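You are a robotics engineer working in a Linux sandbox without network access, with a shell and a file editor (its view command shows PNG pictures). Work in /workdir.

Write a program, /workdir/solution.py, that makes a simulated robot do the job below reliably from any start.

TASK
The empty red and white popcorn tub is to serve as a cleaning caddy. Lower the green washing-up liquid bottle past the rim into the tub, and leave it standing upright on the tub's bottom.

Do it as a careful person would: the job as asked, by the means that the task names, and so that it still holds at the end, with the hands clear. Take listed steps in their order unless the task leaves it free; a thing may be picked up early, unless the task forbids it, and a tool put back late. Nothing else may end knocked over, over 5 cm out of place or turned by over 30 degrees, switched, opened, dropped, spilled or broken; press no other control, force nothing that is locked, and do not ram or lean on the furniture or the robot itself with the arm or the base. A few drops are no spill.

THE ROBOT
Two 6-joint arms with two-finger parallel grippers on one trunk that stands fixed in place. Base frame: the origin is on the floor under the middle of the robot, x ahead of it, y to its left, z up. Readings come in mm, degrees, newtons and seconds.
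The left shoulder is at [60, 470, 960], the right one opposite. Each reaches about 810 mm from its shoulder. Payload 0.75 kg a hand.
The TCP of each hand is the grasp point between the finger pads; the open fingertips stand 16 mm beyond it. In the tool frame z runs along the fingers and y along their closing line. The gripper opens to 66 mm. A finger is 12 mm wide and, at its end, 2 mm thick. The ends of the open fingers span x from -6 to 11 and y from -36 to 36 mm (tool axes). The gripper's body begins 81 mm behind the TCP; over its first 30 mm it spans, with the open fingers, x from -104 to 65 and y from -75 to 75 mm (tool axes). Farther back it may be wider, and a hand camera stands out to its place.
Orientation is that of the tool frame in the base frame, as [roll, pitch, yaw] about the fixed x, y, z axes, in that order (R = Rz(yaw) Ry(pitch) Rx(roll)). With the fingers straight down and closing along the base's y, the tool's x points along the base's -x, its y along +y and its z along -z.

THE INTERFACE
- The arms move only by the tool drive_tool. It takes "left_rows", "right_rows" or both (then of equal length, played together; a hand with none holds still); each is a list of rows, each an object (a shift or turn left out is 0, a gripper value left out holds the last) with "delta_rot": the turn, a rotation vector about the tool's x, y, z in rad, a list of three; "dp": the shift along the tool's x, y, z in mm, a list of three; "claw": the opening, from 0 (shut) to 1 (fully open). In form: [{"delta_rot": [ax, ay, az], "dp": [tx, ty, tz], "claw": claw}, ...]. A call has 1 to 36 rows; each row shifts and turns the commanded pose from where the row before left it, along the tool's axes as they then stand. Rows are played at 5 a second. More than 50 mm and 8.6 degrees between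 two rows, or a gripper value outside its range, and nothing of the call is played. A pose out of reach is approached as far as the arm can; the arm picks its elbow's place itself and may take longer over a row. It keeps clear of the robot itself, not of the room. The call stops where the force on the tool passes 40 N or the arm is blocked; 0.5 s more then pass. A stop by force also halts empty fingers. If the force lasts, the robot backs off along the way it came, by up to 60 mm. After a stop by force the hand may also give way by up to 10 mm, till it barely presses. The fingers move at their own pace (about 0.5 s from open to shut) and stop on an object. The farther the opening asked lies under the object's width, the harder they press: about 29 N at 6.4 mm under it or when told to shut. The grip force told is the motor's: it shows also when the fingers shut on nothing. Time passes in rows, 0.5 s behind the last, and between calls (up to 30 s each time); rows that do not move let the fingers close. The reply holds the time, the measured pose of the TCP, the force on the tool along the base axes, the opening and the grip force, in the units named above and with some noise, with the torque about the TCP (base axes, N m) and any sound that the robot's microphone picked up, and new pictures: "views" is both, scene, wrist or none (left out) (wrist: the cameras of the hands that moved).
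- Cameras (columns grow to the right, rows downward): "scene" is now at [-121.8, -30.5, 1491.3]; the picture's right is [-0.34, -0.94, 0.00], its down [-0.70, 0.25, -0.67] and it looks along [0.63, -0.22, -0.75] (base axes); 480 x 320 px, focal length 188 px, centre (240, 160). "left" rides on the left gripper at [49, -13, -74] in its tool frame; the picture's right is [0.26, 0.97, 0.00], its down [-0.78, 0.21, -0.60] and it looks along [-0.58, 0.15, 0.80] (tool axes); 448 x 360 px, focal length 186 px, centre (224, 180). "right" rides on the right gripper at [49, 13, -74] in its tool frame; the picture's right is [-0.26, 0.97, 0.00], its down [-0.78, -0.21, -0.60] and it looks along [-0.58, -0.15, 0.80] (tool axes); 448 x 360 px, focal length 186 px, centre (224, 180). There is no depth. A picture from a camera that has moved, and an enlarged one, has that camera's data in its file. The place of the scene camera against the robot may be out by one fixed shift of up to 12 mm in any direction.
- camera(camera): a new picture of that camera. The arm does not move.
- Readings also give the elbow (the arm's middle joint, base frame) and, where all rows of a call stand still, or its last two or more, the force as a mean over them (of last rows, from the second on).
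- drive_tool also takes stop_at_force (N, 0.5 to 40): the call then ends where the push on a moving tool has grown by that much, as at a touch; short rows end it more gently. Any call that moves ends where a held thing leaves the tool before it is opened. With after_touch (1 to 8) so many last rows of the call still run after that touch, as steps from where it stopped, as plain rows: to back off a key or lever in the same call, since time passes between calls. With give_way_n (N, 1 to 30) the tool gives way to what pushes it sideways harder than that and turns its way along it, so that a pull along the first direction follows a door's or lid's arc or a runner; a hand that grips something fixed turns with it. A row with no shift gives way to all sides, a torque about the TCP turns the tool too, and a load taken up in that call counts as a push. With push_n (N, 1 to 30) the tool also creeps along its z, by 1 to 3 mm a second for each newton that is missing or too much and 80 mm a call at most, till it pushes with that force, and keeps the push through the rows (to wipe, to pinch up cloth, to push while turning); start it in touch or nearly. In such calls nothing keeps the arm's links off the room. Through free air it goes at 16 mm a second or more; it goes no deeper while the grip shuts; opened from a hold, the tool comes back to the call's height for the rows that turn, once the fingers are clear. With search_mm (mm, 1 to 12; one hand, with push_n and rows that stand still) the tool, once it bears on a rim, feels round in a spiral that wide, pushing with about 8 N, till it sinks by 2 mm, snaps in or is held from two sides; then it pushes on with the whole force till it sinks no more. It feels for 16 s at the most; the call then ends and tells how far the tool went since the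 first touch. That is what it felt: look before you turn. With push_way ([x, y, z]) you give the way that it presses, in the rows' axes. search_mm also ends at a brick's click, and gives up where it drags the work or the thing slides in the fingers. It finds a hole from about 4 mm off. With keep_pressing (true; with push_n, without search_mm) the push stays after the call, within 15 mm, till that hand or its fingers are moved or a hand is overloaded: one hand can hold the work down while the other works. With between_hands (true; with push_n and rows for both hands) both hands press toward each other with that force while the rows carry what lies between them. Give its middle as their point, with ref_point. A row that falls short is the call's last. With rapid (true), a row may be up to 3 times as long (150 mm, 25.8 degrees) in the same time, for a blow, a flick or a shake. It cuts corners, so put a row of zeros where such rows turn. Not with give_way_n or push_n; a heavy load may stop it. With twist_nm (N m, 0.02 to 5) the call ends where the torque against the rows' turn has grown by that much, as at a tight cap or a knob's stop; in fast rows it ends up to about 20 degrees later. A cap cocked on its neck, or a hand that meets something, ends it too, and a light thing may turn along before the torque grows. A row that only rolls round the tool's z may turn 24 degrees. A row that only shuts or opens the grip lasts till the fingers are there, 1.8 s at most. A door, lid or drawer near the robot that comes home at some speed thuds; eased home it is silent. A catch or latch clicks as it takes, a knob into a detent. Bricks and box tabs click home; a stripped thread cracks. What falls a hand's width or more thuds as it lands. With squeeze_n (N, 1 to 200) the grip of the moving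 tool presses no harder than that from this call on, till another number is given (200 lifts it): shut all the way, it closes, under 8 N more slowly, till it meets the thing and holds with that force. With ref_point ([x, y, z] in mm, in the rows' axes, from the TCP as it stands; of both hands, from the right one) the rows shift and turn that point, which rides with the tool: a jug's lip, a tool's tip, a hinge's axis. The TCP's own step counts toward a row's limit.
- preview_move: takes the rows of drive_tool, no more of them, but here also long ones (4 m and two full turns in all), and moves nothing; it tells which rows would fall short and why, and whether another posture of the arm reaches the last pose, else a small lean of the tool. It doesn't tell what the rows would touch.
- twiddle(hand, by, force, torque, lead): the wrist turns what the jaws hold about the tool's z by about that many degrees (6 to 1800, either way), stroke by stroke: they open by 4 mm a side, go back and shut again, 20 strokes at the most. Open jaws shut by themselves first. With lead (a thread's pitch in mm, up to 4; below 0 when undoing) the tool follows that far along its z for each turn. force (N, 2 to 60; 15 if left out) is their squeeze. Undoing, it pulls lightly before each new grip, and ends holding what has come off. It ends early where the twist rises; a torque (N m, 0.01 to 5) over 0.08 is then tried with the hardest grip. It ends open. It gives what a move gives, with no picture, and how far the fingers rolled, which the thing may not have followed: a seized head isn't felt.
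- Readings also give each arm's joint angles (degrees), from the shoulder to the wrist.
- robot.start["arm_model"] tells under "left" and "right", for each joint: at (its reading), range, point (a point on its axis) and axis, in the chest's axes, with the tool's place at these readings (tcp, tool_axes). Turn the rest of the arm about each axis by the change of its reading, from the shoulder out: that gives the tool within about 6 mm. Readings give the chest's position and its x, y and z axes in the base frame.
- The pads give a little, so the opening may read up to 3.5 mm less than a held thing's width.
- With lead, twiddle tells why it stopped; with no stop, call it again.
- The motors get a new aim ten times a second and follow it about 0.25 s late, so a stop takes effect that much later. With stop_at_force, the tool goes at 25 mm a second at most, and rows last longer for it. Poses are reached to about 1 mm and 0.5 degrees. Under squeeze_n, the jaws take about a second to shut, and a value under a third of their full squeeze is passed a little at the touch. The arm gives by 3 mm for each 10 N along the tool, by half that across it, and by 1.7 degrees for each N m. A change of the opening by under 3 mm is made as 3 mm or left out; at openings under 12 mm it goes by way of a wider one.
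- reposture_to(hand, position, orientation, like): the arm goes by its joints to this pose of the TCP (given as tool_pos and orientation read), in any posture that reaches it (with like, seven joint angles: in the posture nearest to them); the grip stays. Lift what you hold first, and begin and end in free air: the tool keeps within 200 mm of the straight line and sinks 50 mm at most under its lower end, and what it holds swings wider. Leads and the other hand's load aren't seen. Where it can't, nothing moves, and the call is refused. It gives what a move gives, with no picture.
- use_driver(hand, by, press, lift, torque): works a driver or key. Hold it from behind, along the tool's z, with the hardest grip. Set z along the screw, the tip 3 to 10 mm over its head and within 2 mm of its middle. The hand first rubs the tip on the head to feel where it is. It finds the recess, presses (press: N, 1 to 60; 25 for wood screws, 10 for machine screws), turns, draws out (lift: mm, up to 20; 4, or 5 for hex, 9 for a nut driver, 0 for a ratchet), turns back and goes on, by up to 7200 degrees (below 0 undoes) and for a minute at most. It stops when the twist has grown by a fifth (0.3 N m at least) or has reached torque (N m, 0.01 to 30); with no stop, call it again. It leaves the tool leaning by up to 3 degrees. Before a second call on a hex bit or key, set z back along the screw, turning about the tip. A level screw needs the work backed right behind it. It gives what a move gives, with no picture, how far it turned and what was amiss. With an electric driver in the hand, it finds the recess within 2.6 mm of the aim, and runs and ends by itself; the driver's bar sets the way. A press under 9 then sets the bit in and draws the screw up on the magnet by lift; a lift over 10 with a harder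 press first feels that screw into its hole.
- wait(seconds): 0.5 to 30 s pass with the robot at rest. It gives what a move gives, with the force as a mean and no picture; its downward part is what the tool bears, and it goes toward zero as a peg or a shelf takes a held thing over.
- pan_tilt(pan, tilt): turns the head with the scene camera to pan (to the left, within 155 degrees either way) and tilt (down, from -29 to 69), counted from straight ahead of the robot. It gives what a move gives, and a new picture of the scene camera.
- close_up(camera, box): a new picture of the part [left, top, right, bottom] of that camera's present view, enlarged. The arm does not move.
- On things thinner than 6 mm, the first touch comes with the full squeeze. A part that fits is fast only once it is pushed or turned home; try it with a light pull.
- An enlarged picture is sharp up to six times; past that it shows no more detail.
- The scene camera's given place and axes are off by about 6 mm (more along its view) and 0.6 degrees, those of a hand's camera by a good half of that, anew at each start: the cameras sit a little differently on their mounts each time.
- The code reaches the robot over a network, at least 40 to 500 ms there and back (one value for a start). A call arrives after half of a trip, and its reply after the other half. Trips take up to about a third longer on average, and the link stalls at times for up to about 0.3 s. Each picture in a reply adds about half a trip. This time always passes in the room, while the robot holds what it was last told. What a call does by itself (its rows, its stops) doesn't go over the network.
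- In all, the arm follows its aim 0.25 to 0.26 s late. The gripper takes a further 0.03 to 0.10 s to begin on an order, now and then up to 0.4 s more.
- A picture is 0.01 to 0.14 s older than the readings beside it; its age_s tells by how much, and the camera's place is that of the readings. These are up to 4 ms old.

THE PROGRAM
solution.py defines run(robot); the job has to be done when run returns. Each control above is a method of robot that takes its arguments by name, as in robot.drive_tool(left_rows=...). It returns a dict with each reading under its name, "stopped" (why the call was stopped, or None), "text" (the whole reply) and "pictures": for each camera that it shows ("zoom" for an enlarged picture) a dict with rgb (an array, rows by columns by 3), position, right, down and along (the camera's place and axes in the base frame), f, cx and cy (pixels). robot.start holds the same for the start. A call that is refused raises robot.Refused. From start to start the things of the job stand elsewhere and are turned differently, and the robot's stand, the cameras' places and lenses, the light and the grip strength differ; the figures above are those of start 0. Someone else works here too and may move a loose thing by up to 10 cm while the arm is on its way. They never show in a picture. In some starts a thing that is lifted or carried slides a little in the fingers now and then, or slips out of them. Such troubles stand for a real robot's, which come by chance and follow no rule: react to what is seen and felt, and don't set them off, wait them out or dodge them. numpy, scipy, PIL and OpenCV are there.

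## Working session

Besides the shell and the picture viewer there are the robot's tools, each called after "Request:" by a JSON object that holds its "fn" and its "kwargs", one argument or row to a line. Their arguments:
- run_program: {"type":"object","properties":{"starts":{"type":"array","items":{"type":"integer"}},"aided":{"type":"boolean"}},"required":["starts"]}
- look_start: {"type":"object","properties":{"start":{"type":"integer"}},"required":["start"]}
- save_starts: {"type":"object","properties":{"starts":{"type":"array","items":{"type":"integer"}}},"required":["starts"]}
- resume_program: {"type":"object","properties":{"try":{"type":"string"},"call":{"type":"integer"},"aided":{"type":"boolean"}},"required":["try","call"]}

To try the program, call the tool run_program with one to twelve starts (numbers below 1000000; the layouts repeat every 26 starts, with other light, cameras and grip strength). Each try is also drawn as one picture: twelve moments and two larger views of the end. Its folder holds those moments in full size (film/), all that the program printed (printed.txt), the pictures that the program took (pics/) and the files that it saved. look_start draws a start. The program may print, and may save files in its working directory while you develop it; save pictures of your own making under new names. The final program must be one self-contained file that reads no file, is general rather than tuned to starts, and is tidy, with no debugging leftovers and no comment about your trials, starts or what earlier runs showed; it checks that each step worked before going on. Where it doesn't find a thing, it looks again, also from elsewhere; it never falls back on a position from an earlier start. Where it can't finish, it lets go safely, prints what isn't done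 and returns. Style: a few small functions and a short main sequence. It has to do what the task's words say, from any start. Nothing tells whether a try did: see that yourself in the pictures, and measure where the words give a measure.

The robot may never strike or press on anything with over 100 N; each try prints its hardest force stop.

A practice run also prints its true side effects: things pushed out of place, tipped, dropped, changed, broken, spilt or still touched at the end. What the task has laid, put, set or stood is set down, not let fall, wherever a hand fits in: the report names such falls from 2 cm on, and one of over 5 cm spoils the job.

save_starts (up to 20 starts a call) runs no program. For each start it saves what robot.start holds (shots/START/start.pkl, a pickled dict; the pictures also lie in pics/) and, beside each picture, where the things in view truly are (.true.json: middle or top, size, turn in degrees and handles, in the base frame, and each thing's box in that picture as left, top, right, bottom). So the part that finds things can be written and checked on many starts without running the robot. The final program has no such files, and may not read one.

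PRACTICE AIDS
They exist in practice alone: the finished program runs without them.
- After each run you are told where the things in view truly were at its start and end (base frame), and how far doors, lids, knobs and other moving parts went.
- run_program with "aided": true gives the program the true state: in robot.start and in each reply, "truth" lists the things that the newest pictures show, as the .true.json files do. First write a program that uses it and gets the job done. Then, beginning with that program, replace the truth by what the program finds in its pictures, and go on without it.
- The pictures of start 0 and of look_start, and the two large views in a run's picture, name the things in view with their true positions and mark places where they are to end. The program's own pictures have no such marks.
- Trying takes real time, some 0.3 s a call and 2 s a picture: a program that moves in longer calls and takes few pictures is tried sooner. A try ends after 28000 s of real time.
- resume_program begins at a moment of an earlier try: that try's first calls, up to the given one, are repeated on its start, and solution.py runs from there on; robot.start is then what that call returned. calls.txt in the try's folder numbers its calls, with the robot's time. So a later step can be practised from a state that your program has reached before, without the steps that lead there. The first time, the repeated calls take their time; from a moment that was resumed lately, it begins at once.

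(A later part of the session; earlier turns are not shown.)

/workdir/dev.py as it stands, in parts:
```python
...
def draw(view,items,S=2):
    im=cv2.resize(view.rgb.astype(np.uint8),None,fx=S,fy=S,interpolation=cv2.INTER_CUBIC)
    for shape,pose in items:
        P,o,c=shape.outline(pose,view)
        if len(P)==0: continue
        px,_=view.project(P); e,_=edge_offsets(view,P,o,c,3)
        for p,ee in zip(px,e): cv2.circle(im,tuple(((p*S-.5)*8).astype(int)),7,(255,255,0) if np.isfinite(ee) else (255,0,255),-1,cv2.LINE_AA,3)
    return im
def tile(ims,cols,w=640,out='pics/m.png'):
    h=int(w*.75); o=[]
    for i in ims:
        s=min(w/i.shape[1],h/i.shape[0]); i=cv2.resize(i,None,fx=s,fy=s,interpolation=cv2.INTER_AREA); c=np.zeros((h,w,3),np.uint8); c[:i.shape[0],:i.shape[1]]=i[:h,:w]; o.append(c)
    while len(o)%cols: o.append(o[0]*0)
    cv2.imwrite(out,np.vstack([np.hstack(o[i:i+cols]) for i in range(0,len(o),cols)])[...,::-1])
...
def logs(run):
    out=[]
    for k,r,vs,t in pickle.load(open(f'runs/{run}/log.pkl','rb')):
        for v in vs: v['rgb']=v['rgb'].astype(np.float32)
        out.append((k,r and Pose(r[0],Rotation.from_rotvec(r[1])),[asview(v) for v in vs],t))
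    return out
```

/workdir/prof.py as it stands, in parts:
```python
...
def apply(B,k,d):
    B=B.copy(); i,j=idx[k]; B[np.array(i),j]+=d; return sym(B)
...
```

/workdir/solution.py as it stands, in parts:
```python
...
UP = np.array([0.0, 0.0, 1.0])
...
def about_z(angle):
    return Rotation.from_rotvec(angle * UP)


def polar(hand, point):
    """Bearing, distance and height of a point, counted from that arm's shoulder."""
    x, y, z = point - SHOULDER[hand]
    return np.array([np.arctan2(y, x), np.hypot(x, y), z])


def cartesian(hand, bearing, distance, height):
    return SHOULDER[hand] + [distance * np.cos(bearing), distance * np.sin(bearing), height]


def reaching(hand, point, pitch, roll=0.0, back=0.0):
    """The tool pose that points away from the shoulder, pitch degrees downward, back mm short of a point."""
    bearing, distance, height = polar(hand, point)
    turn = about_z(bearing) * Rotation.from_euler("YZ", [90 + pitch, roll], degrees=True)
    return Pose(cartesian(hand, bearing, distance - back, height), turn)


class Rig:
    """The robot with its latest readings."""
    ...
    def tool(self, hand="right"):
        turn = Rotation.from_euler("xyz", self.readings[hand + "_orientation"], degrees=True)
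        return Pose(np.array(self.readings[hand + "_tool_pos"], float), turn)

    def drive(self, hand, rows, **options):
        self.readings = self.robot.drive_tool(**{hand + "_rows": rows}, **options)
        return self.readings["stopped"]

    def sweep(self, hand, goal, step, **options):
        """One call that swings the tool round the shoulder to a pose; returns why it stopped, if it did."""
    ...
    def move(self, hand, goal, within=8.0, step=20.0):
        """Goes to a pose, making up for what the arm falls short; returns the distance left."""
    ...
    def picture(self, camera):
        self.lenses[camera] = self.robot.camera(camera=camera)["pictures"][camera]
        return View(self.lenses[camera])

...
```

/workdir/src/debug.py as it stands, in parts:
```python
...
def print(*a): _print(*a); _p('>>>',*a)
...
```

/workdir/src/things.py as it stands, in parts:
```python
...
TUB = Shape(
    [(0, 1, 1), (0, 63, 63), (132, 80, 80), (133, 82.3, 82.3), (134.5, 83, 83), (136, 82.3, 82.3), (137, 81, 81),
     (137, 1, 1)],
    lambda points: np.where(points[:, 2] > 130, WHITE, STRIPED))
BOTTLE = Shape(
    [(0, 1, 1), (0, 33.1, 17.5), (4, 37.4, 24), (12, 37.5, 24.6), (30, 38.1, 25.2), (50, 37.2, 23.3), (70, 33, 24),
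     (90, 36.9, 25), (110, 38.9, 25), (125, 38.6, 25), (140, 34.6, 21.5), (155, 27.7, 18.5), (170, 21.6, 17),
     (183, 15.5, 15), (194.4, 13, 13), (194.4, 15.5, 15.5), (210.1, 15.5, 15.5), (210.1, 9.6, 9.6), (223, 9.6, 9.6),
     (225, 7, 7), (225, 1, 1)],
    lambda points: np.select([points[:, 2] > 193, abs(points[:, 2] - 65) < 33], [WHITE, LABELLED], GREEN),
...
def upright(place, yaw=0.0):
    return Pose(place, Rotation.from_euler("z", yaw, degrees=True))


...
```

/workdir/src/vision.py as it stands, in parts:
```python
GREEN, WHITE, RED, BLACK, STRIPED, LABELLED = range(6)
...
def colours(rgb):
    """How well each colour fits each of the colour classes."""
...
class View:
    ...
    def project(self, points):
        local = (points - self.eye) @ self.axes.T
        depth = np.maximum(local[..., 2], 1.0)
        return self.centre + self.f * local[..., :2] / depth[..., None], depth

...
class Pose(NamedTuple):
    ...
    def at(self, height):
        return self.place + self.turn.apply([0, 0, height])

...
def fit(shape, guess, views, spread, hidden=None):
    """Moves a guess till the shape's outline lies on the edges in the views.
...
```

Request:
{"fn": "resume_program", "kwargs": {
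  "try": "011_start6",
  "call": 28
}}

```text
start 6: the program ran to its end; ended at 55 s after 17 calls; force stops 1, the hardest at 40 N; side effects: washing up liquid is still touched; picture: runs/012_start6/film.png
truly, at the start (base frame, mm): washing-up liquid middle [551.0, -204.0, 809.0], turned 177.0 degrees; maraca middle [584.0, -514.0, 999.0], turned -81.0 degrees; lamp pull chain middle [618.0, 185.0, 954.0], slid to -0.0 (shut 0.0, open 20.0); popcorn tub middle [563.0, 2.0, 765.0], turned -88.0 degrees; table lamp shade middle [622.0, 219.0, 1117.0], turned to -0.0 degrees (shut 0.0, open 360.0); table lamp middle [622.0, 203.0, 935.0], turned -90.0 degrees; ceramic cactus ornament middle [585.0, -471.0, 710.0], turned -90.0 degrees
truly, at the end (base frame, mm): washing-up liquid middle [565.0, -10.0, 897.0], turned -170.0 degrees; lamp pull chain middle [618.0, 185.0, 954.0], slid to -0.0 (shut 0.0, open 20.0); popcorn tub middle [562.0, 1.0, 765.0], turned -88.0 degrees; table lamp shade middle [622.0, 219.0, 1117.0], turned to -0.0 degrees (shut 0.0, open 360.0); table lamp middle [622.0, 203.0, 935.0], turned -90.0 degrees; top chest drawer middle [572.0, 38.0, 563.0], slid to 0.0 (shut 0.0, open 190.0)
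truly, parts that move: lamp pull chain slides from 0 (shut) to 20 (open) mm: -0 at the start, -0 to -0 on the way, -0 at the end; table lamp shade turns from 0 (shut) to 360 (open) degrees: -0 at the start, -0 to -0 on the way, -0 at the end; top chest drawer slides from 0 (shut) to 190 (open) mm: 0 at the start, 0 to 0 on the way, 0 at the end
start r 691.3 z 112.9 pitch 11.8 j [30.8 73.3 -2.2] F [5.5 2.3] 
+0 +15 r 691.0 z 111.0 pitch 13.2 j [30.8 72.8 -0.4] F [-19.2 -10.4] 
+0 +15 r 692.2 z 117.9 pitch 14.0 j [30.8 70.9  2.4] F [-14.7 -13.7] 
+0 +15 r 693.2 z 125.0 pitch 14.7 j [30.7 69.2  4.7] F [ -9.1 -15.2] 
+0 +15 r 694.4 z 135.5 pitch 15.1 j [30.7 67.   7.5] F [ -4.8 -15.4] 
+0 +15 r 695.2 z 146.1 pitch 15.4 j [30.6 64.8 10. ] F [ -2.5 -16. ] 
+0 -15 r 695.7 z 143.9 pitch 14.5 j [30.7 65.8  8.1] F [28.1 -0.5] 
+0 -15 r 694.7 z 134.2 pitch 14.1 j [30.7 67.8  5.6] F [22.9 -0.4] 
+0 -15 r 693.5 z 124.9 pitch 13.6 j [30.8 69.9  3. ] F [17.7  0.8] 
-6 +0 r 690.6 z 111.1 pitch 14.7 j [30.8 71.8  2.2] F [28.8 -3.3] 
-6 +0 r 686.4 z 94.7 pitch 16.1 j [30.8 74.2  1.2] F [39.1 -7.1] 
-6 +0 r 682.0 z 78.5 pitch 17.8 j [30.8 76.1  0.9] F [16.5 -1.6] 
-6 +0 r 677.1 z 63.8 pitch 19.1 j [30.8 78.2  0.2] F [27.  -5.2] 
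-6 +0 r 672.5 z 52.0 pitch 20.0 j [30.8 80.1 -0.8] F [33.5 -9.9] 
-6 +0 r 667.6 z 38.3 pitch 21.3 j [30.8 81.9 -1.4] F [-6.8 -3.1] stopped in row 1 (ri
+8 +0 r 672.8 z 37.4 pitch 21.5 j [31.9 80.2 -0.6] F [-25.1  -5.9] 
+8 +0 r 681.0 z 36.4 pitch 21.6 j [33.5 77.5  0.6] F [-26.   -6.8] 
+8 +0 r 689.3 z 36.7 pitch 21.6 j [35.1 74.7  1.9] F [-27.3  -6. ]
```

```bash
cd /workdir && cat > v4.py <<'E'
from dev import *
ims=[]
for run in ('011_start10','011_start2','011_start7','011_start8'):
    L=logs(run)
    for i,(k,p,vs,t) in enumerate(L):
        if k=='w' and len(vs)==1 and vs[0].eye[2]<1200 and L[i+1][0]=='p':
            im=draw(vs[0],[(BOTTLE,p)],2); cv2.putText(im,run,(10,30),0,1,(255,255,0),2); ims.append(im)
tile(ims,3,640)
E
python3 v4.py; grep -h "n1 p" runs/011_start*/debug.txt | grep -v "gap 6" | awk '{print}' | head -0; for s in 0 1 2 5 6 7 8 10 12; do echo $s $(grep -o "gap [0-9.]*" runs/011_start$s/debug.txt | grep -v "gap 6" | cut -c5- | uniq | tr '\n' ' '); done
```

```text
0 27.8 27.5
1 29.9 29.6 27.6 27.3 26.8
2 29.8 29.4
5 27.7 26.8
6 29.1
7 27.3
8 27.0
10 26.3 0.0 25.7 0.0 25.5 24.6 23.7
12 29.6 28.6 27.4
```

View /workdir/pics/m.png

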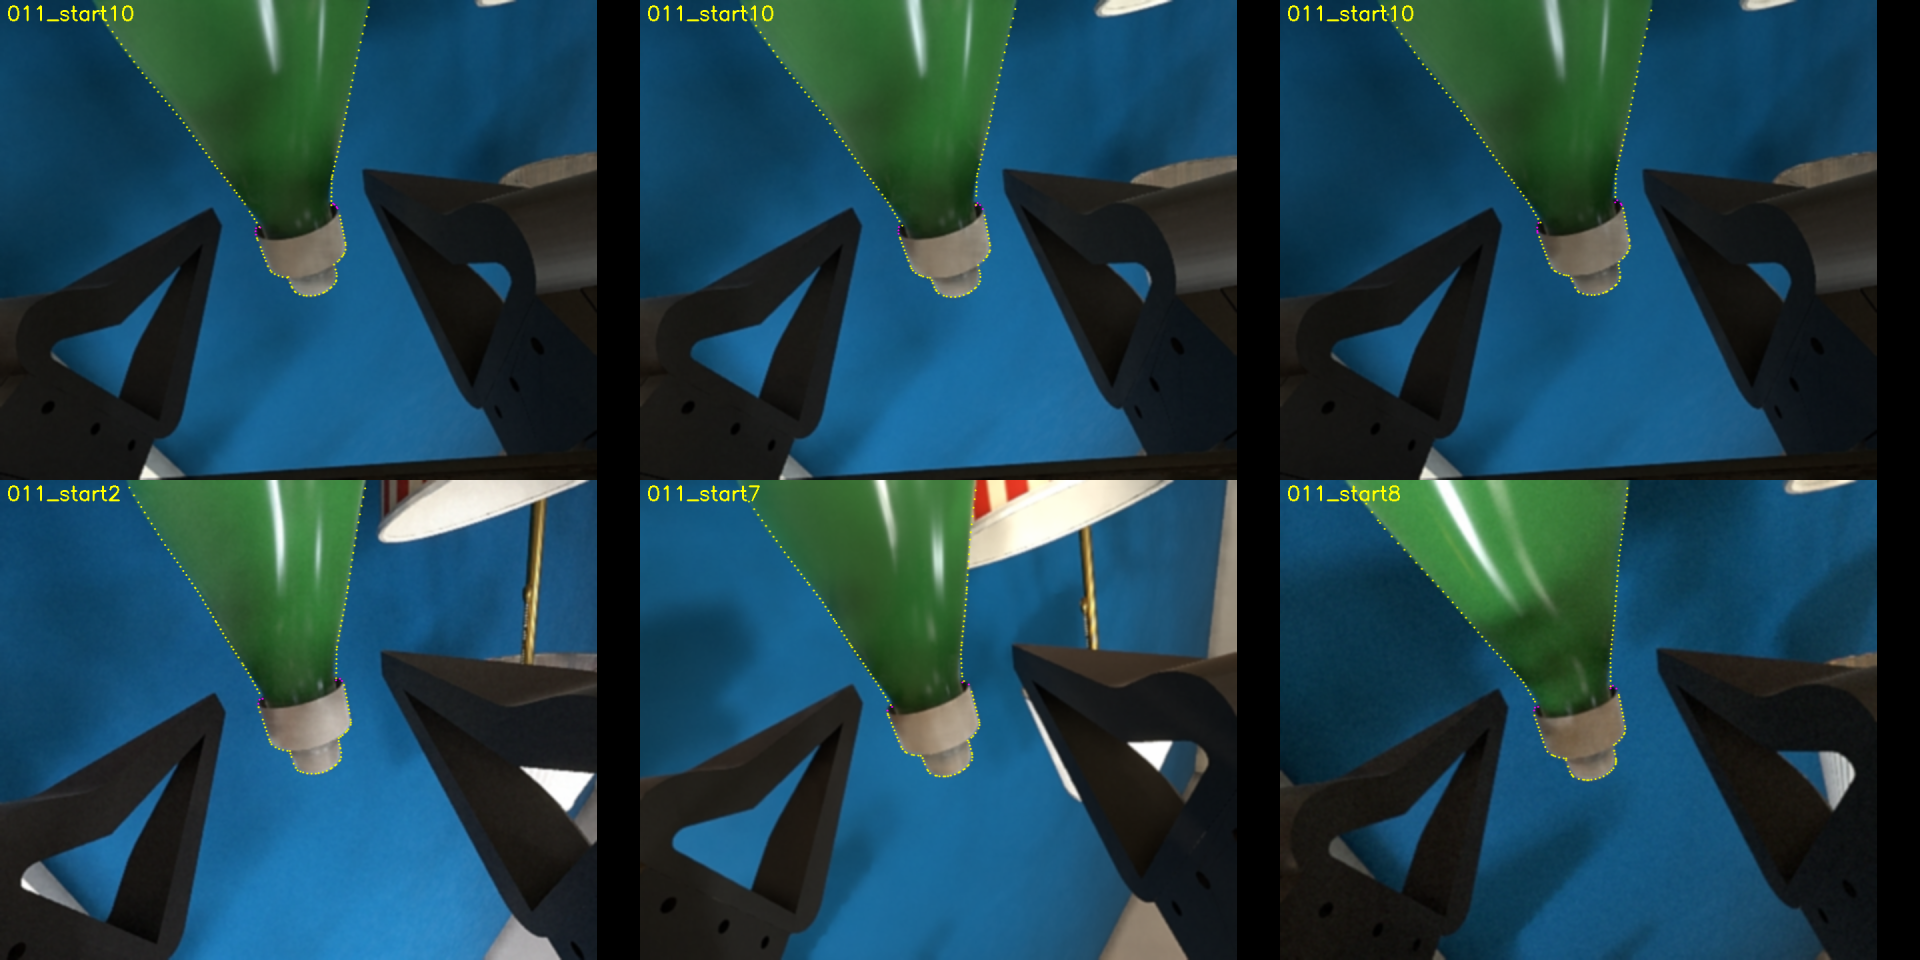

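```bash
cd /workdir && for s in 10 1 12; do echo == $s; grep -v "fit p" runs/011_start$s/debug.txt | awk '/gap (2|1|0)/{f=1} f' | tail -32 | cut -c1-130 | grep -v MEAS | head -24; done; cat > src/exp.py <<'E'
np.set_printoptions(precision=1,suppress=True,linewidth=200)
def run(robot):
    rig=Rig(robot)
    def show(tag):
        r=rig.readings; rig.picture('right'); 
        t=[x for x in robot.camera(camera='scene')['truth'] if x['name'].startswith('wash')]
        print(tag,np.array(r['right_tool_pos']),r['right_finger_gap'],r['right_grip_force'],r['right_contact_force'],t and (t[0]['centre'],t[0]['tilt']),(r['stopped'] or '')[:60])
    def step(dr,dz,n=1):
        t=rig.tool(); b=polar('right',t.place)[0]
        d=t.turn.inv().apply(about_z(b).apply([dr,0,dz]))/n
        rig.drive('right',[{'dp':d.tolist()}]*n); show(f'{dr:+d} {dz:+d}')
    show('start')
    for i in range(8): step(0,15,1)
E
python3 - <<'E'
s=''.join(open(f'/workdir/src/{f}.py').read()+'\n' for f in ('head','vision','things','rig','exp'))
open('/workdir/solution.py','w').write(s)
E
```

```text
== 10
  #70 t82 n1 p [ 500.5 -235.7  900.3] j [  0.2 -53.1  -0.2] F [-11.2  -5.3   6.3] gap 65.9 
   fit w 1 0.93 [ 558.7 -203.7  798.5] tilt 3.6 | err [ 15.7 -15.7 -11.5] tilt 0
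  #72 t85 n5 p [ 535.7 -216.6  886.8] j [  0.2 -49.5  -0.1] F [-12.5  -3.7   5.1] gap 65.9 
   fit w 1 0.94 [ 558.5 -202.7  800.3] tilt 3.5 | err [ 15.5 -14.7  -9.7] tilt 0
  #74 t87 n4 p [ 564.3 -200.5  890.3] j [  0.2 -44.2   0. ] F [-11.7  -5.6   5.7] gap 65.9 
   fit w 1 0.97 [ 560.2 -200.9  802.8] tilt 2.9 | err [ 17.2 -12.9  -7.2] tilt 0
  #76 t88 n1 p [ 564.7 -199.5  889.7] j [  0.3 -44.2  -0.3] F [-8.6 -4.1  4.5] gap 25.5 
  #77 t92 n12 p [ 564.7 -199.9 1023.3] j [  1.  -16.7  -0.9] F [  0.   -0.8 -15.8] gap 24.6 
  #78 t93 n3 p [ 563.4 -198.5 1061.7] j [ -1.6 -15.5   1.7] F [ -1.3   1.3 -16.3] gap 24.6 
  #79 t97 n15 p [ 513.8   14.7 1096.2] j [ 6.5 -5.3 -7.8] F [-17.1 -15.4  -8.5] gap 24.6 
  #80 t98 n2 p [ 512.6   20.1 1075.1] j [ 1.4 -4.7 -1.7] F [-11.7 -11.7  -6. ] gap 23.7 
   fit w 2 0.78 [488.3  24.7 997. ] tilt 3.0 | err [-3.7 10.7  6. ] tilt 3
  #83 t100 n2 p [ 534.7    7.  1061.6] j [-2.4 -5.1  2.1] F [-15.9 -15.3  -5.2] gap 23.7 
   fit w 2 0.74 [505.4  12.2 984.6] tilt 2.4 | err [-5.6 11.2  7.6] tilt 2
  #86 t103 n6 p [542.8  11.8 989.4] j [  0.3 -17.3   0.1] F [2.5 3.2 1.6] gap 23.7 
  #87 t104 n1 p [539.4   8.1 979.9] j [  0.4 -18.6  -0.5] F [2.6 4.4 1.3] gap 23.7 
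   fit w 2 0.61 [511.2  15.3 903.7] tilt 3.5 | err [-3.8  9.3  8.7] tilt 3
  #90 t106 n4 p [538.2   8.  923. ] j [ -0.3 -24.9   0. ] F [2.3 1.8 2. ] gap 23.7 
   fit w 2 0.81 [511.5  13.5 846.6] tilt 4.2 | err [-0.5  8.5  8.6] tilt 2
  #93 t111 n22 p [536.7   9.  900.9] j [ -0.2 -27.8  -0.1] F [-6.6 -6.9  0.4] gap 23.7 stopped in row 14 (right hand): the force o
   fit w 2 0.74 [510.4  13.6 823.7] tilt 3.9 | err [-0.6  7.6  7.7] tilt 2
  #96 t114 n2 p [536.8   8.8 900.9] j [ -0.2 -27.8  -0.2] F [3.3 2.9 0.3] gap 66.0 
  #97 t117 n10 p [503.1 -24.9 974.5] j [  1.1 -16.9  -0.8] F [12.8 12.  -6.4] gap 66.0 
  #98 t120 n13 p [ 281.7 -340.6 1028.1] j [ 2.6 52.8 -3.4] F [9.  6.  5.2] gap 66.0 
== 1
  #21 t28 n1 p [ 502.2 -264.1  897.1] j [  0.6 -54.2  -0.1] F [-8.9 -4.7  3.9] gap 29.9 
  #22 t32 n12 p [ 501.5 -262.1 1040.7] j [  0.4 -18.7  -0.8] F [  1.6   2.3 -16.5] gap 29.6 
  #23 t33 n2 p [ 501.8 -265.2 1067.8] j [  0.2 -18.3   0.2] F [  3.1   0.5 -14.6] gap 29.6 
  #24 t37 n14 p [ 519.2  -71.9 1082.8] j [  1.6 -12.9  -3.1] F [-13.  -11.6  -5.9] gap 29.6 
  #25 t38 n2 p [ 520.7  -69.8 1066.3] j [  1.9 -11.9  -2. ] F [-13.9 -12.1  -6.1] gap 29.6 
   fit w 2 0.76 [528.2 -63.  979.1] tilt 2.5 | err [ 0.2  1.  -0.9] tilt 2
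  #28 t41 n2 p [ 512.3  -74.8 1043.5] j [ -1.4 -13.7   1.5] F [13.6 13.6 -7.1] gap 27.6 
  #29 t42 n2 p [ 510.5  -79.6 1061. ] j [ -0.3 -14.4  -0.1] F [16.5 12.7 -7.8] gap 27.3 
   fit w 2 0.73 [515.6 -74.1 972. ] tilt 4.5 | err [-0.4  1.9  1. ] tilt 4
  #32 t46 n6 p [ 506.3  -81.4 1011.3] j [ -1.  -27.4   1. ] F [1.9 0.  1.7] gap 26.8 
  #33 t47 n2 p [508.4 -80.3 982. ] j [  1.2 -28.1  -0.7] F [ 0.4 -0.1  1.7] gap 26.8 
   fit w 2 0.77 [501.7 -80.4 891.8] tilt 1.7 | err [-2.3  2.6  2.8] tilt 2
  #36 t49 n2 p [526.  -67.1 979.5] j [ -0.8 -25.    0.3] F [-13.7 -10.6  -2.8] gap 26.8 
  #37 t50 n1 p [528.4 -66.4 982.7] j [ -0.2 -24.7   0.3] F [-11.6 -11.2  -4. ] gap 26.8 
   fit w 2 0.74 [522.2 -67.9 891.5] tilt 2.5 | err [-1.8  2.1  0.5] tilt 3
  #40 t54 n4 p [533.1 -63.6 934.6] j [  0.2 -31.7   0. ] F [ 0.4 -0.3  1.4] gap 26.8 
  #41 t55 n1 p [528.3 -64.2 928.7] j [  0.3 -32.5  -0.2] F [2.4 1.7 1.2] gap 26.8 
   fit w 2 0.85 [521.6 -64.8 836.7] tilt 2.6 | err [-1.4  2.2  0.7] tilt 3
  #44 t59 n21 p [527.  -62.6 909.1] j [  0.4 -35.6  -0.5] F [2.9 2.7 1.1] gap 26.8 stopped in row 13 (right hand): the force on th
   fit w 2 0.83 [520.1 -62.6 817.8] tilt 2.2 | err [-1.9  3.4  0.8] tilt 3
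  #47 t62 n2 p [527.7 -62.4 911.1] j [  0.5 -36.2  -0.7] F [ 0.4 -0.8  2.5] gap 65.8 
  #48 t65 n10 p [489.5 -94.1 985.8] j [ -0.1 -20.   -0.1] F [10.3 10.3 -5.6] gap 65.8 
  #49 t68 n11 p [ 279.9 -339.3 1028.6] j [ 0.7 52.9 -0.4] F [8.1 5.4 3.5] gap 65.8 
   fit w 2 0.77 [519.4 -67.5 815.9] tilt 1.4 | err [-1.6  3.5 -0.1] tilt 0
== 12
  #32 t38 n1 p [ 591.3 -190.4  890.3] j [  0.  -40.7   0.1] F [ 7.5  4.3 -4.6] gap 29.6 
  #33 t41 n12 p [ 590.4 -192.2 1040.4] j [ -0.4 -13.7   0.4] F [  1.3   0.6 -16.6] gap 28.6 
  #34 t42 n2 p [ 590.5 -192.  1060.4] j [  1.1 -13.3  -0.9] F [  1.5   0.4 -14.6] gap 28.6 
  #35 t46 n15 p [ 524.4   10.7 1104.9] j [ 4.  -4.3 -5.6] F [-16.9 -15.2  -9.1] gap 27.4 
  #36 t48 n2 p [ 526.6   15.3 1078.9] j [ 2.5 -3.2 -2.6] F [-17.8 -15.5  -8. ] gap 27.4 
   fit w 2 0.82 [ 518.1   13.6 1006.9] tilt 5.2 | err [-11.9   1.6   9.9] tilt 5
  #39 t50 n2 p [ 541.3    9.8 1059.4] j [ 3.9 -2.8  0.6] F [-16.7 -14.2  -5.2] gap 27.4 
   fit w 2 0.80 [524.4  12.6 987.8] tilt 0.4 | err [-12.6   1.6  10.8] tilt 0
  #42 t54 n6 p [550.8   8.4 987.2] j [ -1.6 -15.1   6.8] F [1.5 3.2 2. ] gap 27.4 
  #43 t55 n1 p [549.2   4.6 977.9] j [  1.2 -15.6   3.9] F [3.9 2.1 1.4] gap 27.4 
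>>> Not done: the tub is no longer where it was seen
```

Request:
{"fn": "resume_program", "kwargs": {
  "try": "011_start10",
  "call": 27,
  "aided": true
}}

```text
start 10: the program ran to its end; ended at 44 s after 26 calls; force stops 0; side effects: none; picture: runs/013_start10/film.png
truly, at the start (base frame, mm): washing-up liquid middle [552.0, -190.0, 809.0], turned -26.0 degrees; lamp pull chain middle [568.0, 185.0, 954.0], slid to -0.0 (shut 0.0, open 20.0); table lamp shade middle [572.0, 219.0, 1117.0], turned to -0.0 degrees (shut 0.0, open 360.0); table lamp middle [572.0, 203.0, 935.0], turned -90.0 degrees; popcorn tub middle [520.0, 6.0, 765.0], turned 172.0 degrees; ceramic cactus ornament middle [535.0, -471.0, 710.0], turned -90.0 degrees; maraca middle [612.0, -617.0, 999.0], turned -88.0 degrees
truly, at the end (base frame, mm): washing-up liquid middle [546.0, -193.0, 810.0], turned -20.0 degrees; maraca middle [534.0, -514.0, 999.0], turned -81.0 degrees; popcorn tub middle [520.0, 6.0, 765.0], turned 172.0 degrees; lamp pull chain middle [568.0, 185.0, 954.0], slid to -0.0 (shut 0.0, open 20.0); table lamp shade middle [572.0, 219.0, 1117.0], turned to -0.0 degrees (shut 0.0, open 360.0); table lamp middle [572.0, 203.0, 935.0], turned -90.0 degrees; maraca middle [612.0, -617.0, 999.0], turned -88.0 degrees; ceramic cactus ornament middle [535.0, -471.0, 710.0], turned -90.0 degrees; colouring book middle [582.0, -507.0, 1288.0], turned -90.0 degrees; colouring book cover middle [582.0, -507.0, 1293.0], turned to -0.0 degrees (shut 0.0, open 175.0)
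truly, parts that move: lamp pull chain slides from 0 (shut) to 20 (open) mm: -0 at the start, -0 to -0 on the way, -0 at the end; table lamp shade turns from 0 (shut) to 360 (open) degrees: -0 at the start, -0 to -0 on the way, -0 at the end; colouring book cover turns from 0 (shut) to 175 (open) degrees: -0 at the start, -0 to -0 on the way, -0 at the end; top chest drawer slides from 0 (shut) to 190 (open) mm: 0 at the start, 0 to 0 on the way, 0 at the end
start [ 570.8 -200.6  887. ] 26.3 28.2 [-10.0, -5.7, 4.8] ([553.0, -192.0, 810.0], 1) 
+0 +15 [ 570.6 -200.5  886.7] 26.3 28.3 [-1.2, -0.3, -7.7] ([553.0, -192.0, 810.0], 1) 
+0 +15 [ 569.6 -201.   887.3] 26.3 28.0 [11.8, 6.0, -17.8] ([551.0, -193.0, 811.0], 1) 
+0 +15 [ 571.  -200.2  915.2] 27.0 0.1 [8.6, 3.3, -8.4] ([553.0, -190.0, 810.0], 2) 
+0 +15 [ 569.4 -200.9  917.8] 13.7 27.6 [14.9, 7.0, -16.7] ([551.0, -192.0, 812.0], 2) 
+0 +15 [ 568.8 -201.4  932.3] 13.7 28.6 [9.6, 4.6, -15.3] ([550.0, -193.0, 826.0], 2) 
+0 +15 [ 567.8 -201.8  959. ] 0.0 19.9 [-0.2, -0.2, 0.6] ([555.0, -195.0, 811.0], 5) stopped in row 1 (right hand): the held thing left the tool;
+0 +15 [ 566.4 -202.4  956.7] 0.0 20.2 [-1.7, -1.6, -9.6] ([547.0, -194.0, 810.0], 1) 
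+0 +15 [ 565.8 -202.3  972.3] 0.0 20.3 [-2.7, 0.1, -10.2] ([546.0, -193.0, 810.0], 0)
```

```bash
cd /workdir && cat > v5.py <<'E'
from dev import *
ims=[]
for run in ('011_start7','011_start12'):
    L=logs(run)
    P=[l for l in L if l[0]=='p' and l[2][0].eye[2]>1400]
    T=upright(P[-2][1].place)
    for l in (P[1],P[-1]):
        v=l[2][0]; p,s=fit(TUB,T,[v],(30,30,2,.3,.3,.01)); print(s,p.place-T.place)
        px,_=v.project(p.at(70)); x,y=(px*4).astype(int)
        im=draw(v,[(TUB,p)],4)
        if l is P[-1]: im=im[max(0,y-400):y+300,max(0,x-450):x+450]
        ims.append(im)
    c=colours(v.rgb); im=cv2.resize((np.dstack([c[...,RED],c[...,BLACK],c[...,WHITE]])*255).astype(np.uint8),None,fx=4,fy=4); ims.append(im[max(0,y-400):y+300,max(0,x-450):x+450])
tile(ims,3,640)
E
python3 v5.py
```

```text
0.7921346894689867 [-4.5  1.   2. ]
0.3874494323225942 [-0.4  0.2 -0.2]
0.8420762001229931 [-2.1 -0.8  1.5]
0.394605368450483 [ 3.5 -0.2 -1.5]
```

View /workdir/pics/m.png

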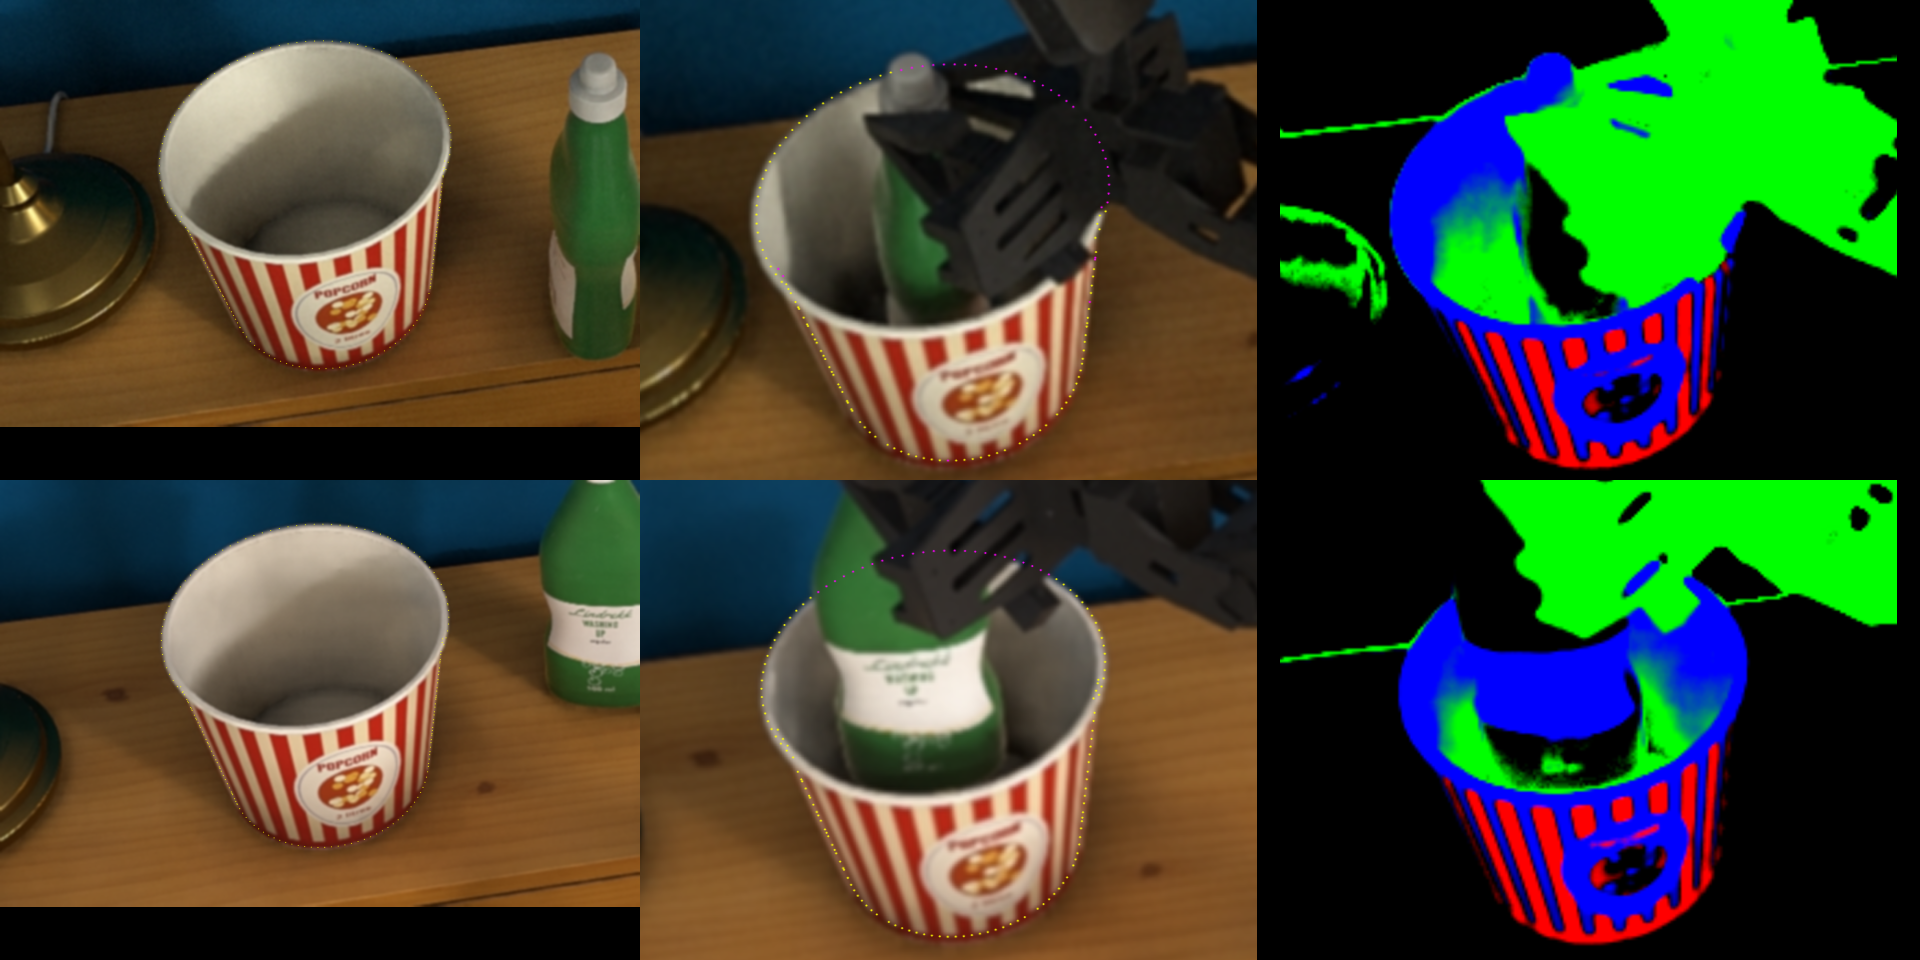

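```bash
cd /workdir && cat > src/exp.py <<'E'
np.set_printoptions(precision=1,suppress=True,linewidth=200)
def run(robot):
    rig=Rig(robot)
    def show(tag):
        r=rig.readings; p=polar('right',rig.tool().place); F=about_z(-p[0]).apply(r['right_contact_force'])
        pit=np.degrees(np.arcsin(-rig.tool().turn.apply(UP)[2]))
        print(tag,'r %.0f z %.0f pitch %.1f'%(p[1],p[2],pit),'j',np.array(r['right_joint angles'])[[1,3,5]],'F',F[[0,2]],r['right_finger_gap'],(r['stopped'] or '')[:20])
    show('start')
    for i in range(8):
        tool=rig.tool(); b,r,z=polar('right',tool.place)
        if r<600: break
        fore=tool.at(-200)-rig.readings['right_elbow']
        lift=Rotation.from_rotvec(about_z(b).apply([0,-0.2,0])).apply(fore)-fore
        rig.sweep('right',reaching('right',tool.place+lift,12),15); show('arc')
    b,r,z=polar('right',rig.tool().place)
    rig.sweep('right',reaching('right',cartesian('right',b,540,z-30),12),15); show('in')
    rig.sweep('right',reaching('right',cartesian('right',b,540,130),12),15); show('down')
    # how far out can the shoulder still rise?
    for R in (610,630,650,670):
        rig.move('right',reaching('right',cartesian('right',b-0.25,R,110),12),6,15); show(f'at {R}')
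        b2,r,z=polar('right',rig.tool().place)
        rig.sweep('right',reaching('right',cartesian('right',b2,r-45,z+70),12),10); show('  in+up')
E
python3 - <<'E'
s=''.join(open(f'/workdir/src/{f}.py').read()+'\n' for f in ('head','vision','things','rig','exp'))
open('/workdir/solution.py','w').write(s)
E
```

```text
(no output)
```

Request:
{"fn": "resume_program", "kwargs": {
  "try": "011_start6",
  "call": 28
}}

```text
start 6: the program ran to its end; ended at 72 s after 21 calls; force stops 9, the hardest at 46 N; side effects: washing up liquid is still touched; picture: runs/014_start6/film.png
truly, at the start (base frame, mm): washing-up liquid middle [551.0, -204.0, 809.0], turned 177.0 degrees; maraca middle [584.0, -514.0, 999.0], turned -81.0 degrees; lamp pull chain middle [618.0, 185.0, 954.0], slid to -0.0 (shut 0.0, open 20.0); popcorn tub middle [563.0, 2.0, 765.0], turned -88.0 degrees; table lamp shade middle [622.0, 219.0, 1117.0], turned to -0.0 degrees (shut 0.0, open 360.0); table lamp middle [622.0, 203.0, 935.0], turned -90.0 degrees; ceramic cactus ornament middle [585.0, -471.0, 710.0], turned -90.0 degrees
truly, at the end (base frame, mm): washing-up liquid middle [651.0, -155.0, 945.0], turned 175.0 degrees; maraca middle [584.0, -514.0, 999.0], turned -81.0 degrees; popcorn tub middle [544.0, -10.0, 765.0], turned -69.0 degrees; lamp pull chain middle [618.0, 185.0, 954.0], slid to -0.0 (shut 0.0, open 20.0); table lamp shade middle [622.0, 219.0, 1117.0], turned to -0.0 degrees (shut 0.0, open 360.0); table lamp middle [622.0, 203.0, 935.0], turned -90.0 degrees; maraca middle [662.0, -617.0, 999.0], turned -88.0 degrees; colouring book middle [632.0, -507.0, 1288.0], turned -90.0 degrees; colouring book cover middle [632.0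, -507.0, 1293.0], turned to -0.0 degrees (shut 0.0, open 175.0)
truly, parts that move: lamp pull chain slides from 0 (shut) to 20 (open) mm: -0 at the start, -0 to -0 on the way, -0 at the end; table lamp shade turns from 0 (shut) to 360 (open) degrees: -0 at the start, -0 to -0 on the way, -0 at the end; colouring book cover turns from 0 (shut) to 175 (open) degrees: -0 at the start, -0 to -0 on the way, -0 at the end; picture book cover turns from 0 (shut) to 175 (open) degrees: -0 at the start, -0 to -0 on the way, -0 at the end
start r 691 z 113 pitch 11.8 j [30.8 73.3 -2.2] F [5.5 2.3] 29.1 
arc r 698 z 163 pitch 12.8 j [30.6 63.3  8.9] F [-27.5 -12.3] 29.1 
arc r 697 z 223 pitch 11.9 j [30.4 52.8 18.7] F [-30.2 -18. ] 29.1 
arc r 683 z 280 pitch 12.5 j [30.6 40.9 31.1] F [9.6 4.9] 29.1 stopped in row 4 (ri
arc r 663 z 322 pitch 13.2 j [30.  32.6 40.6] F [-24.2 -22.7] 29.1 
arc r 643 z 350 pitch 14.0 j [29.4 27.  47.7] F [  7.6 -11.4] 29.1 
arc r 640 z 350 pitch 14.4 j [28.5 28.3 47.7] F [-27.  -25.1] 29.1 stopped in row 2 (ri
arc r 642 z 337 pitch 16.6 j [28.6 29.5 48.7] F [9.4 7.4] 29.1 stopped in row 4 (ri
arc r 649 z 309 pitch 19.8 j [28.9 32.7 48.3] F [3.  1.3] 29.1 stopped in row 3 (ri
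in r 657 z 261 pitch 24.2 j [28.2 41.1 44.9] F [-30.3 -20.5] 29.1 stopped in row 3 (ri
down r 664 z 199 pitch 28.9 j [28.5 49.9 40.6] F [-28.  -17.1] 29.1 stopped in row 3 (ri
at 610 r 667 z 138 pitch 31.2 j [28.7 59.9 32.6] F [-25.8 -15.3] 29.1 stopped in row 4 (ri
  in+up r 666 z 107 pitch 31.6 j [28.8 65.5 27.4] F [-26.8 -13.1] 29.1 stopped in row 4 (ri
at 630 r 629 z 112 pitch 11.6 j [ 19.2  92.5 -10.1] F [24.7 -7.7] 28.8 
  in+up r 583 z 186 pitch 10.9 j [ 6.7 96.2 -2. ] F [23.5 -4.8] 28.8 
at 650 r 651 z 111 pitch 11.9 j [23.2 86.3 -7.6] F [-23.3  -7.2] 28.8 
  in+up r 616 z 160 pitch 13.4 j [13.9 89.8 -0.2] F [22.8 -6.9] 28.8 
at 670 r 671 z 111 pitch 11.6 j [27.  80.2 -5.6] F [-24.5  -7.3] 28.8 
  in+up r 664 z 85 pitch 16.3 j [27.  82.2 -2.9] F [-12.9  -4.4] 28.8 stopped in row 6 (ri
```

```bash
cd /workdir && cat > src/exp.py <<'E'
np.set_printoptions(precision=1,suppress=True,linewidth=200)
def run(robot):
    rig=Rig(robot)
    def show(tag):
        r=rig.readings; p=polar('right',rig.tool().place); F=about_z(-p[0]).apply(r['right_contact_force'])
        pit=np.degrees(np.arcsin(-rig.tool().turn.apply(UP)[2]))
        print(tag,'r %.0f z %.0f pitch %.1f'%(p[1],p[2],pit),'j',np.array(r['right_joint angles'])[[1,3,5]],'F',F[[0,2]],'M %.1f'%((p[1]*F[2]-p[2]*F[0])/1000),r['right_finger_gap'],(r['stopped'] or '')[:20])
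    def step(dr,dz,n=1):
        t=rig.tool(); b=polar('right',t.place)[0]
        d=t.turn.inv().apply(about_z(b).apply([dr,0,dz]))/n
        rig.drive('right',[{'dp':d.tolist()}]*n); show(f'{dr:+.0f} {dz:+.0f}')
    show('start')
    step(0,40,3)
    for i in range(7):
        tool=rig.tool(); b,r,z=polar('right',tool.at(-200))
        a=np.arctan2(z,r)+0.03
        step(-35*np.sin(a),35*np.cos(a),3)
E
python3 - <<'E'
s=''.join(open(f'/workdir/src/{f}.py').read()+'\n' for f in ('head','vision','things','rig','exp'))
open('/workdir/solution.py','w').write(s)
E
```

```text
(no output)
```

Request:
{"fn": "resume_program", "kwargs": {
  "try": "011_start6",
  "call": 28
}}

```text
start 6: the program ran to its end; ended at 48 s after 8 calls; force stops 4, the hardest at 40 N; side effects: washing up liquid is still touched; picture: runs/015_start6/film.png
truly, at the start (base frame, mm): washing-up liquid middle [551.0, -204.0, 809.0], turned 177.0 degrees; maraca middle [584.0, -514.0, 999.0], turned -81.0 degrees; lamp pull chain middle [618.0, 185.0, 954.0], slid to -0.0 (shut 0.0, open 20.0); popcorn tub middle [563.0, 2.0, 765.0], turned -88.0 degrees; table lamp shade middle [622.0, 219.0, 1117.0], turned to -0.0 degrees (shut 0.0, open 360.0); table lamp middle [622.0, 203.0, 935.0], turned -90.0 degrees; ceramic cactus ornament middle [585.0, -471.0, 710.0], turned -90.0 degrees
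truly, at the end (base frame, mm): washing-up liquid middle [547.0, -24.0, 929.0], turned -169.0 degrees; lamp pull chain middle [618.0, 185.0, 954.0], slid to -0.0 (shut 0.0, open 20.0); table lamp shade middle [622.0, 219.0, 1117.0], turned to -0.0 degrees (shut 0.0, open 360.0); popcorn tub middle [563.0, 2.0, 765.0], turned -88.0 degrees; table lamp middle [622.0, 203.0, 935.0], turned -90.0 degrees
truly, parts that move: lamp pull chain slides from 0 (shut) to 20 (open) mm: -0 at the start, -0 to -0 on the way, -0 at the end; table lamp shade turns from 0 (shut) to 360 (open) degrees: -0 at the start, -0 to -0 on the way, -0 at the end
start r 691 z 113 pitch 11.8 j [30.8 73.3 -2.2] F [5.5 2.3] M 1.0 29.1 
+0 +40 r 694 z 126 pitch 14.1 j [30.7 69.3  4.1] F [-13.5 -13.3] M -7.5 29.1 
-13 +33 r 691 z 115 pitch 17.5 j [30.8 69.3  7.5] F [-1.5 -3.2] M -2.0 29.1 stopped in row 3 (ri
-13 +33 r 686 z 101 pitch 21.2 j [30.7 69.5 11. ] F [36.5 -9.4] M -10.1 29.1 
-12 +33 r 685 z 98 pitch 22.2 j [30.8 69.6 12. ] F [4.3 0.8] M 0.1 29.1 stopped in row 2 (ri
-12 +33 r 680 z 88 pitch 25.4 j [30.7 69.6 15.1] F [34.1 -8.6] M -8.9 29.1 
-12 +33 r 677 z 82 pitch 27.0 j [30.8 69.7 16.6] F [-6.  -1.8] M -0.7 29.1 stopped in row 2 (ri
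-12 +33 r 673 z 74 pitch 29.7 j [30.7 69.7 19.3] F [38.7 -8.1] M -8.3 29.1 
-12 +33 r 670 z 68 pitch 31.4 j [30.8 69.8 20.8] F [-2.9 -1.2] M -0.6 28.8 stopped in row 3 (ri
```

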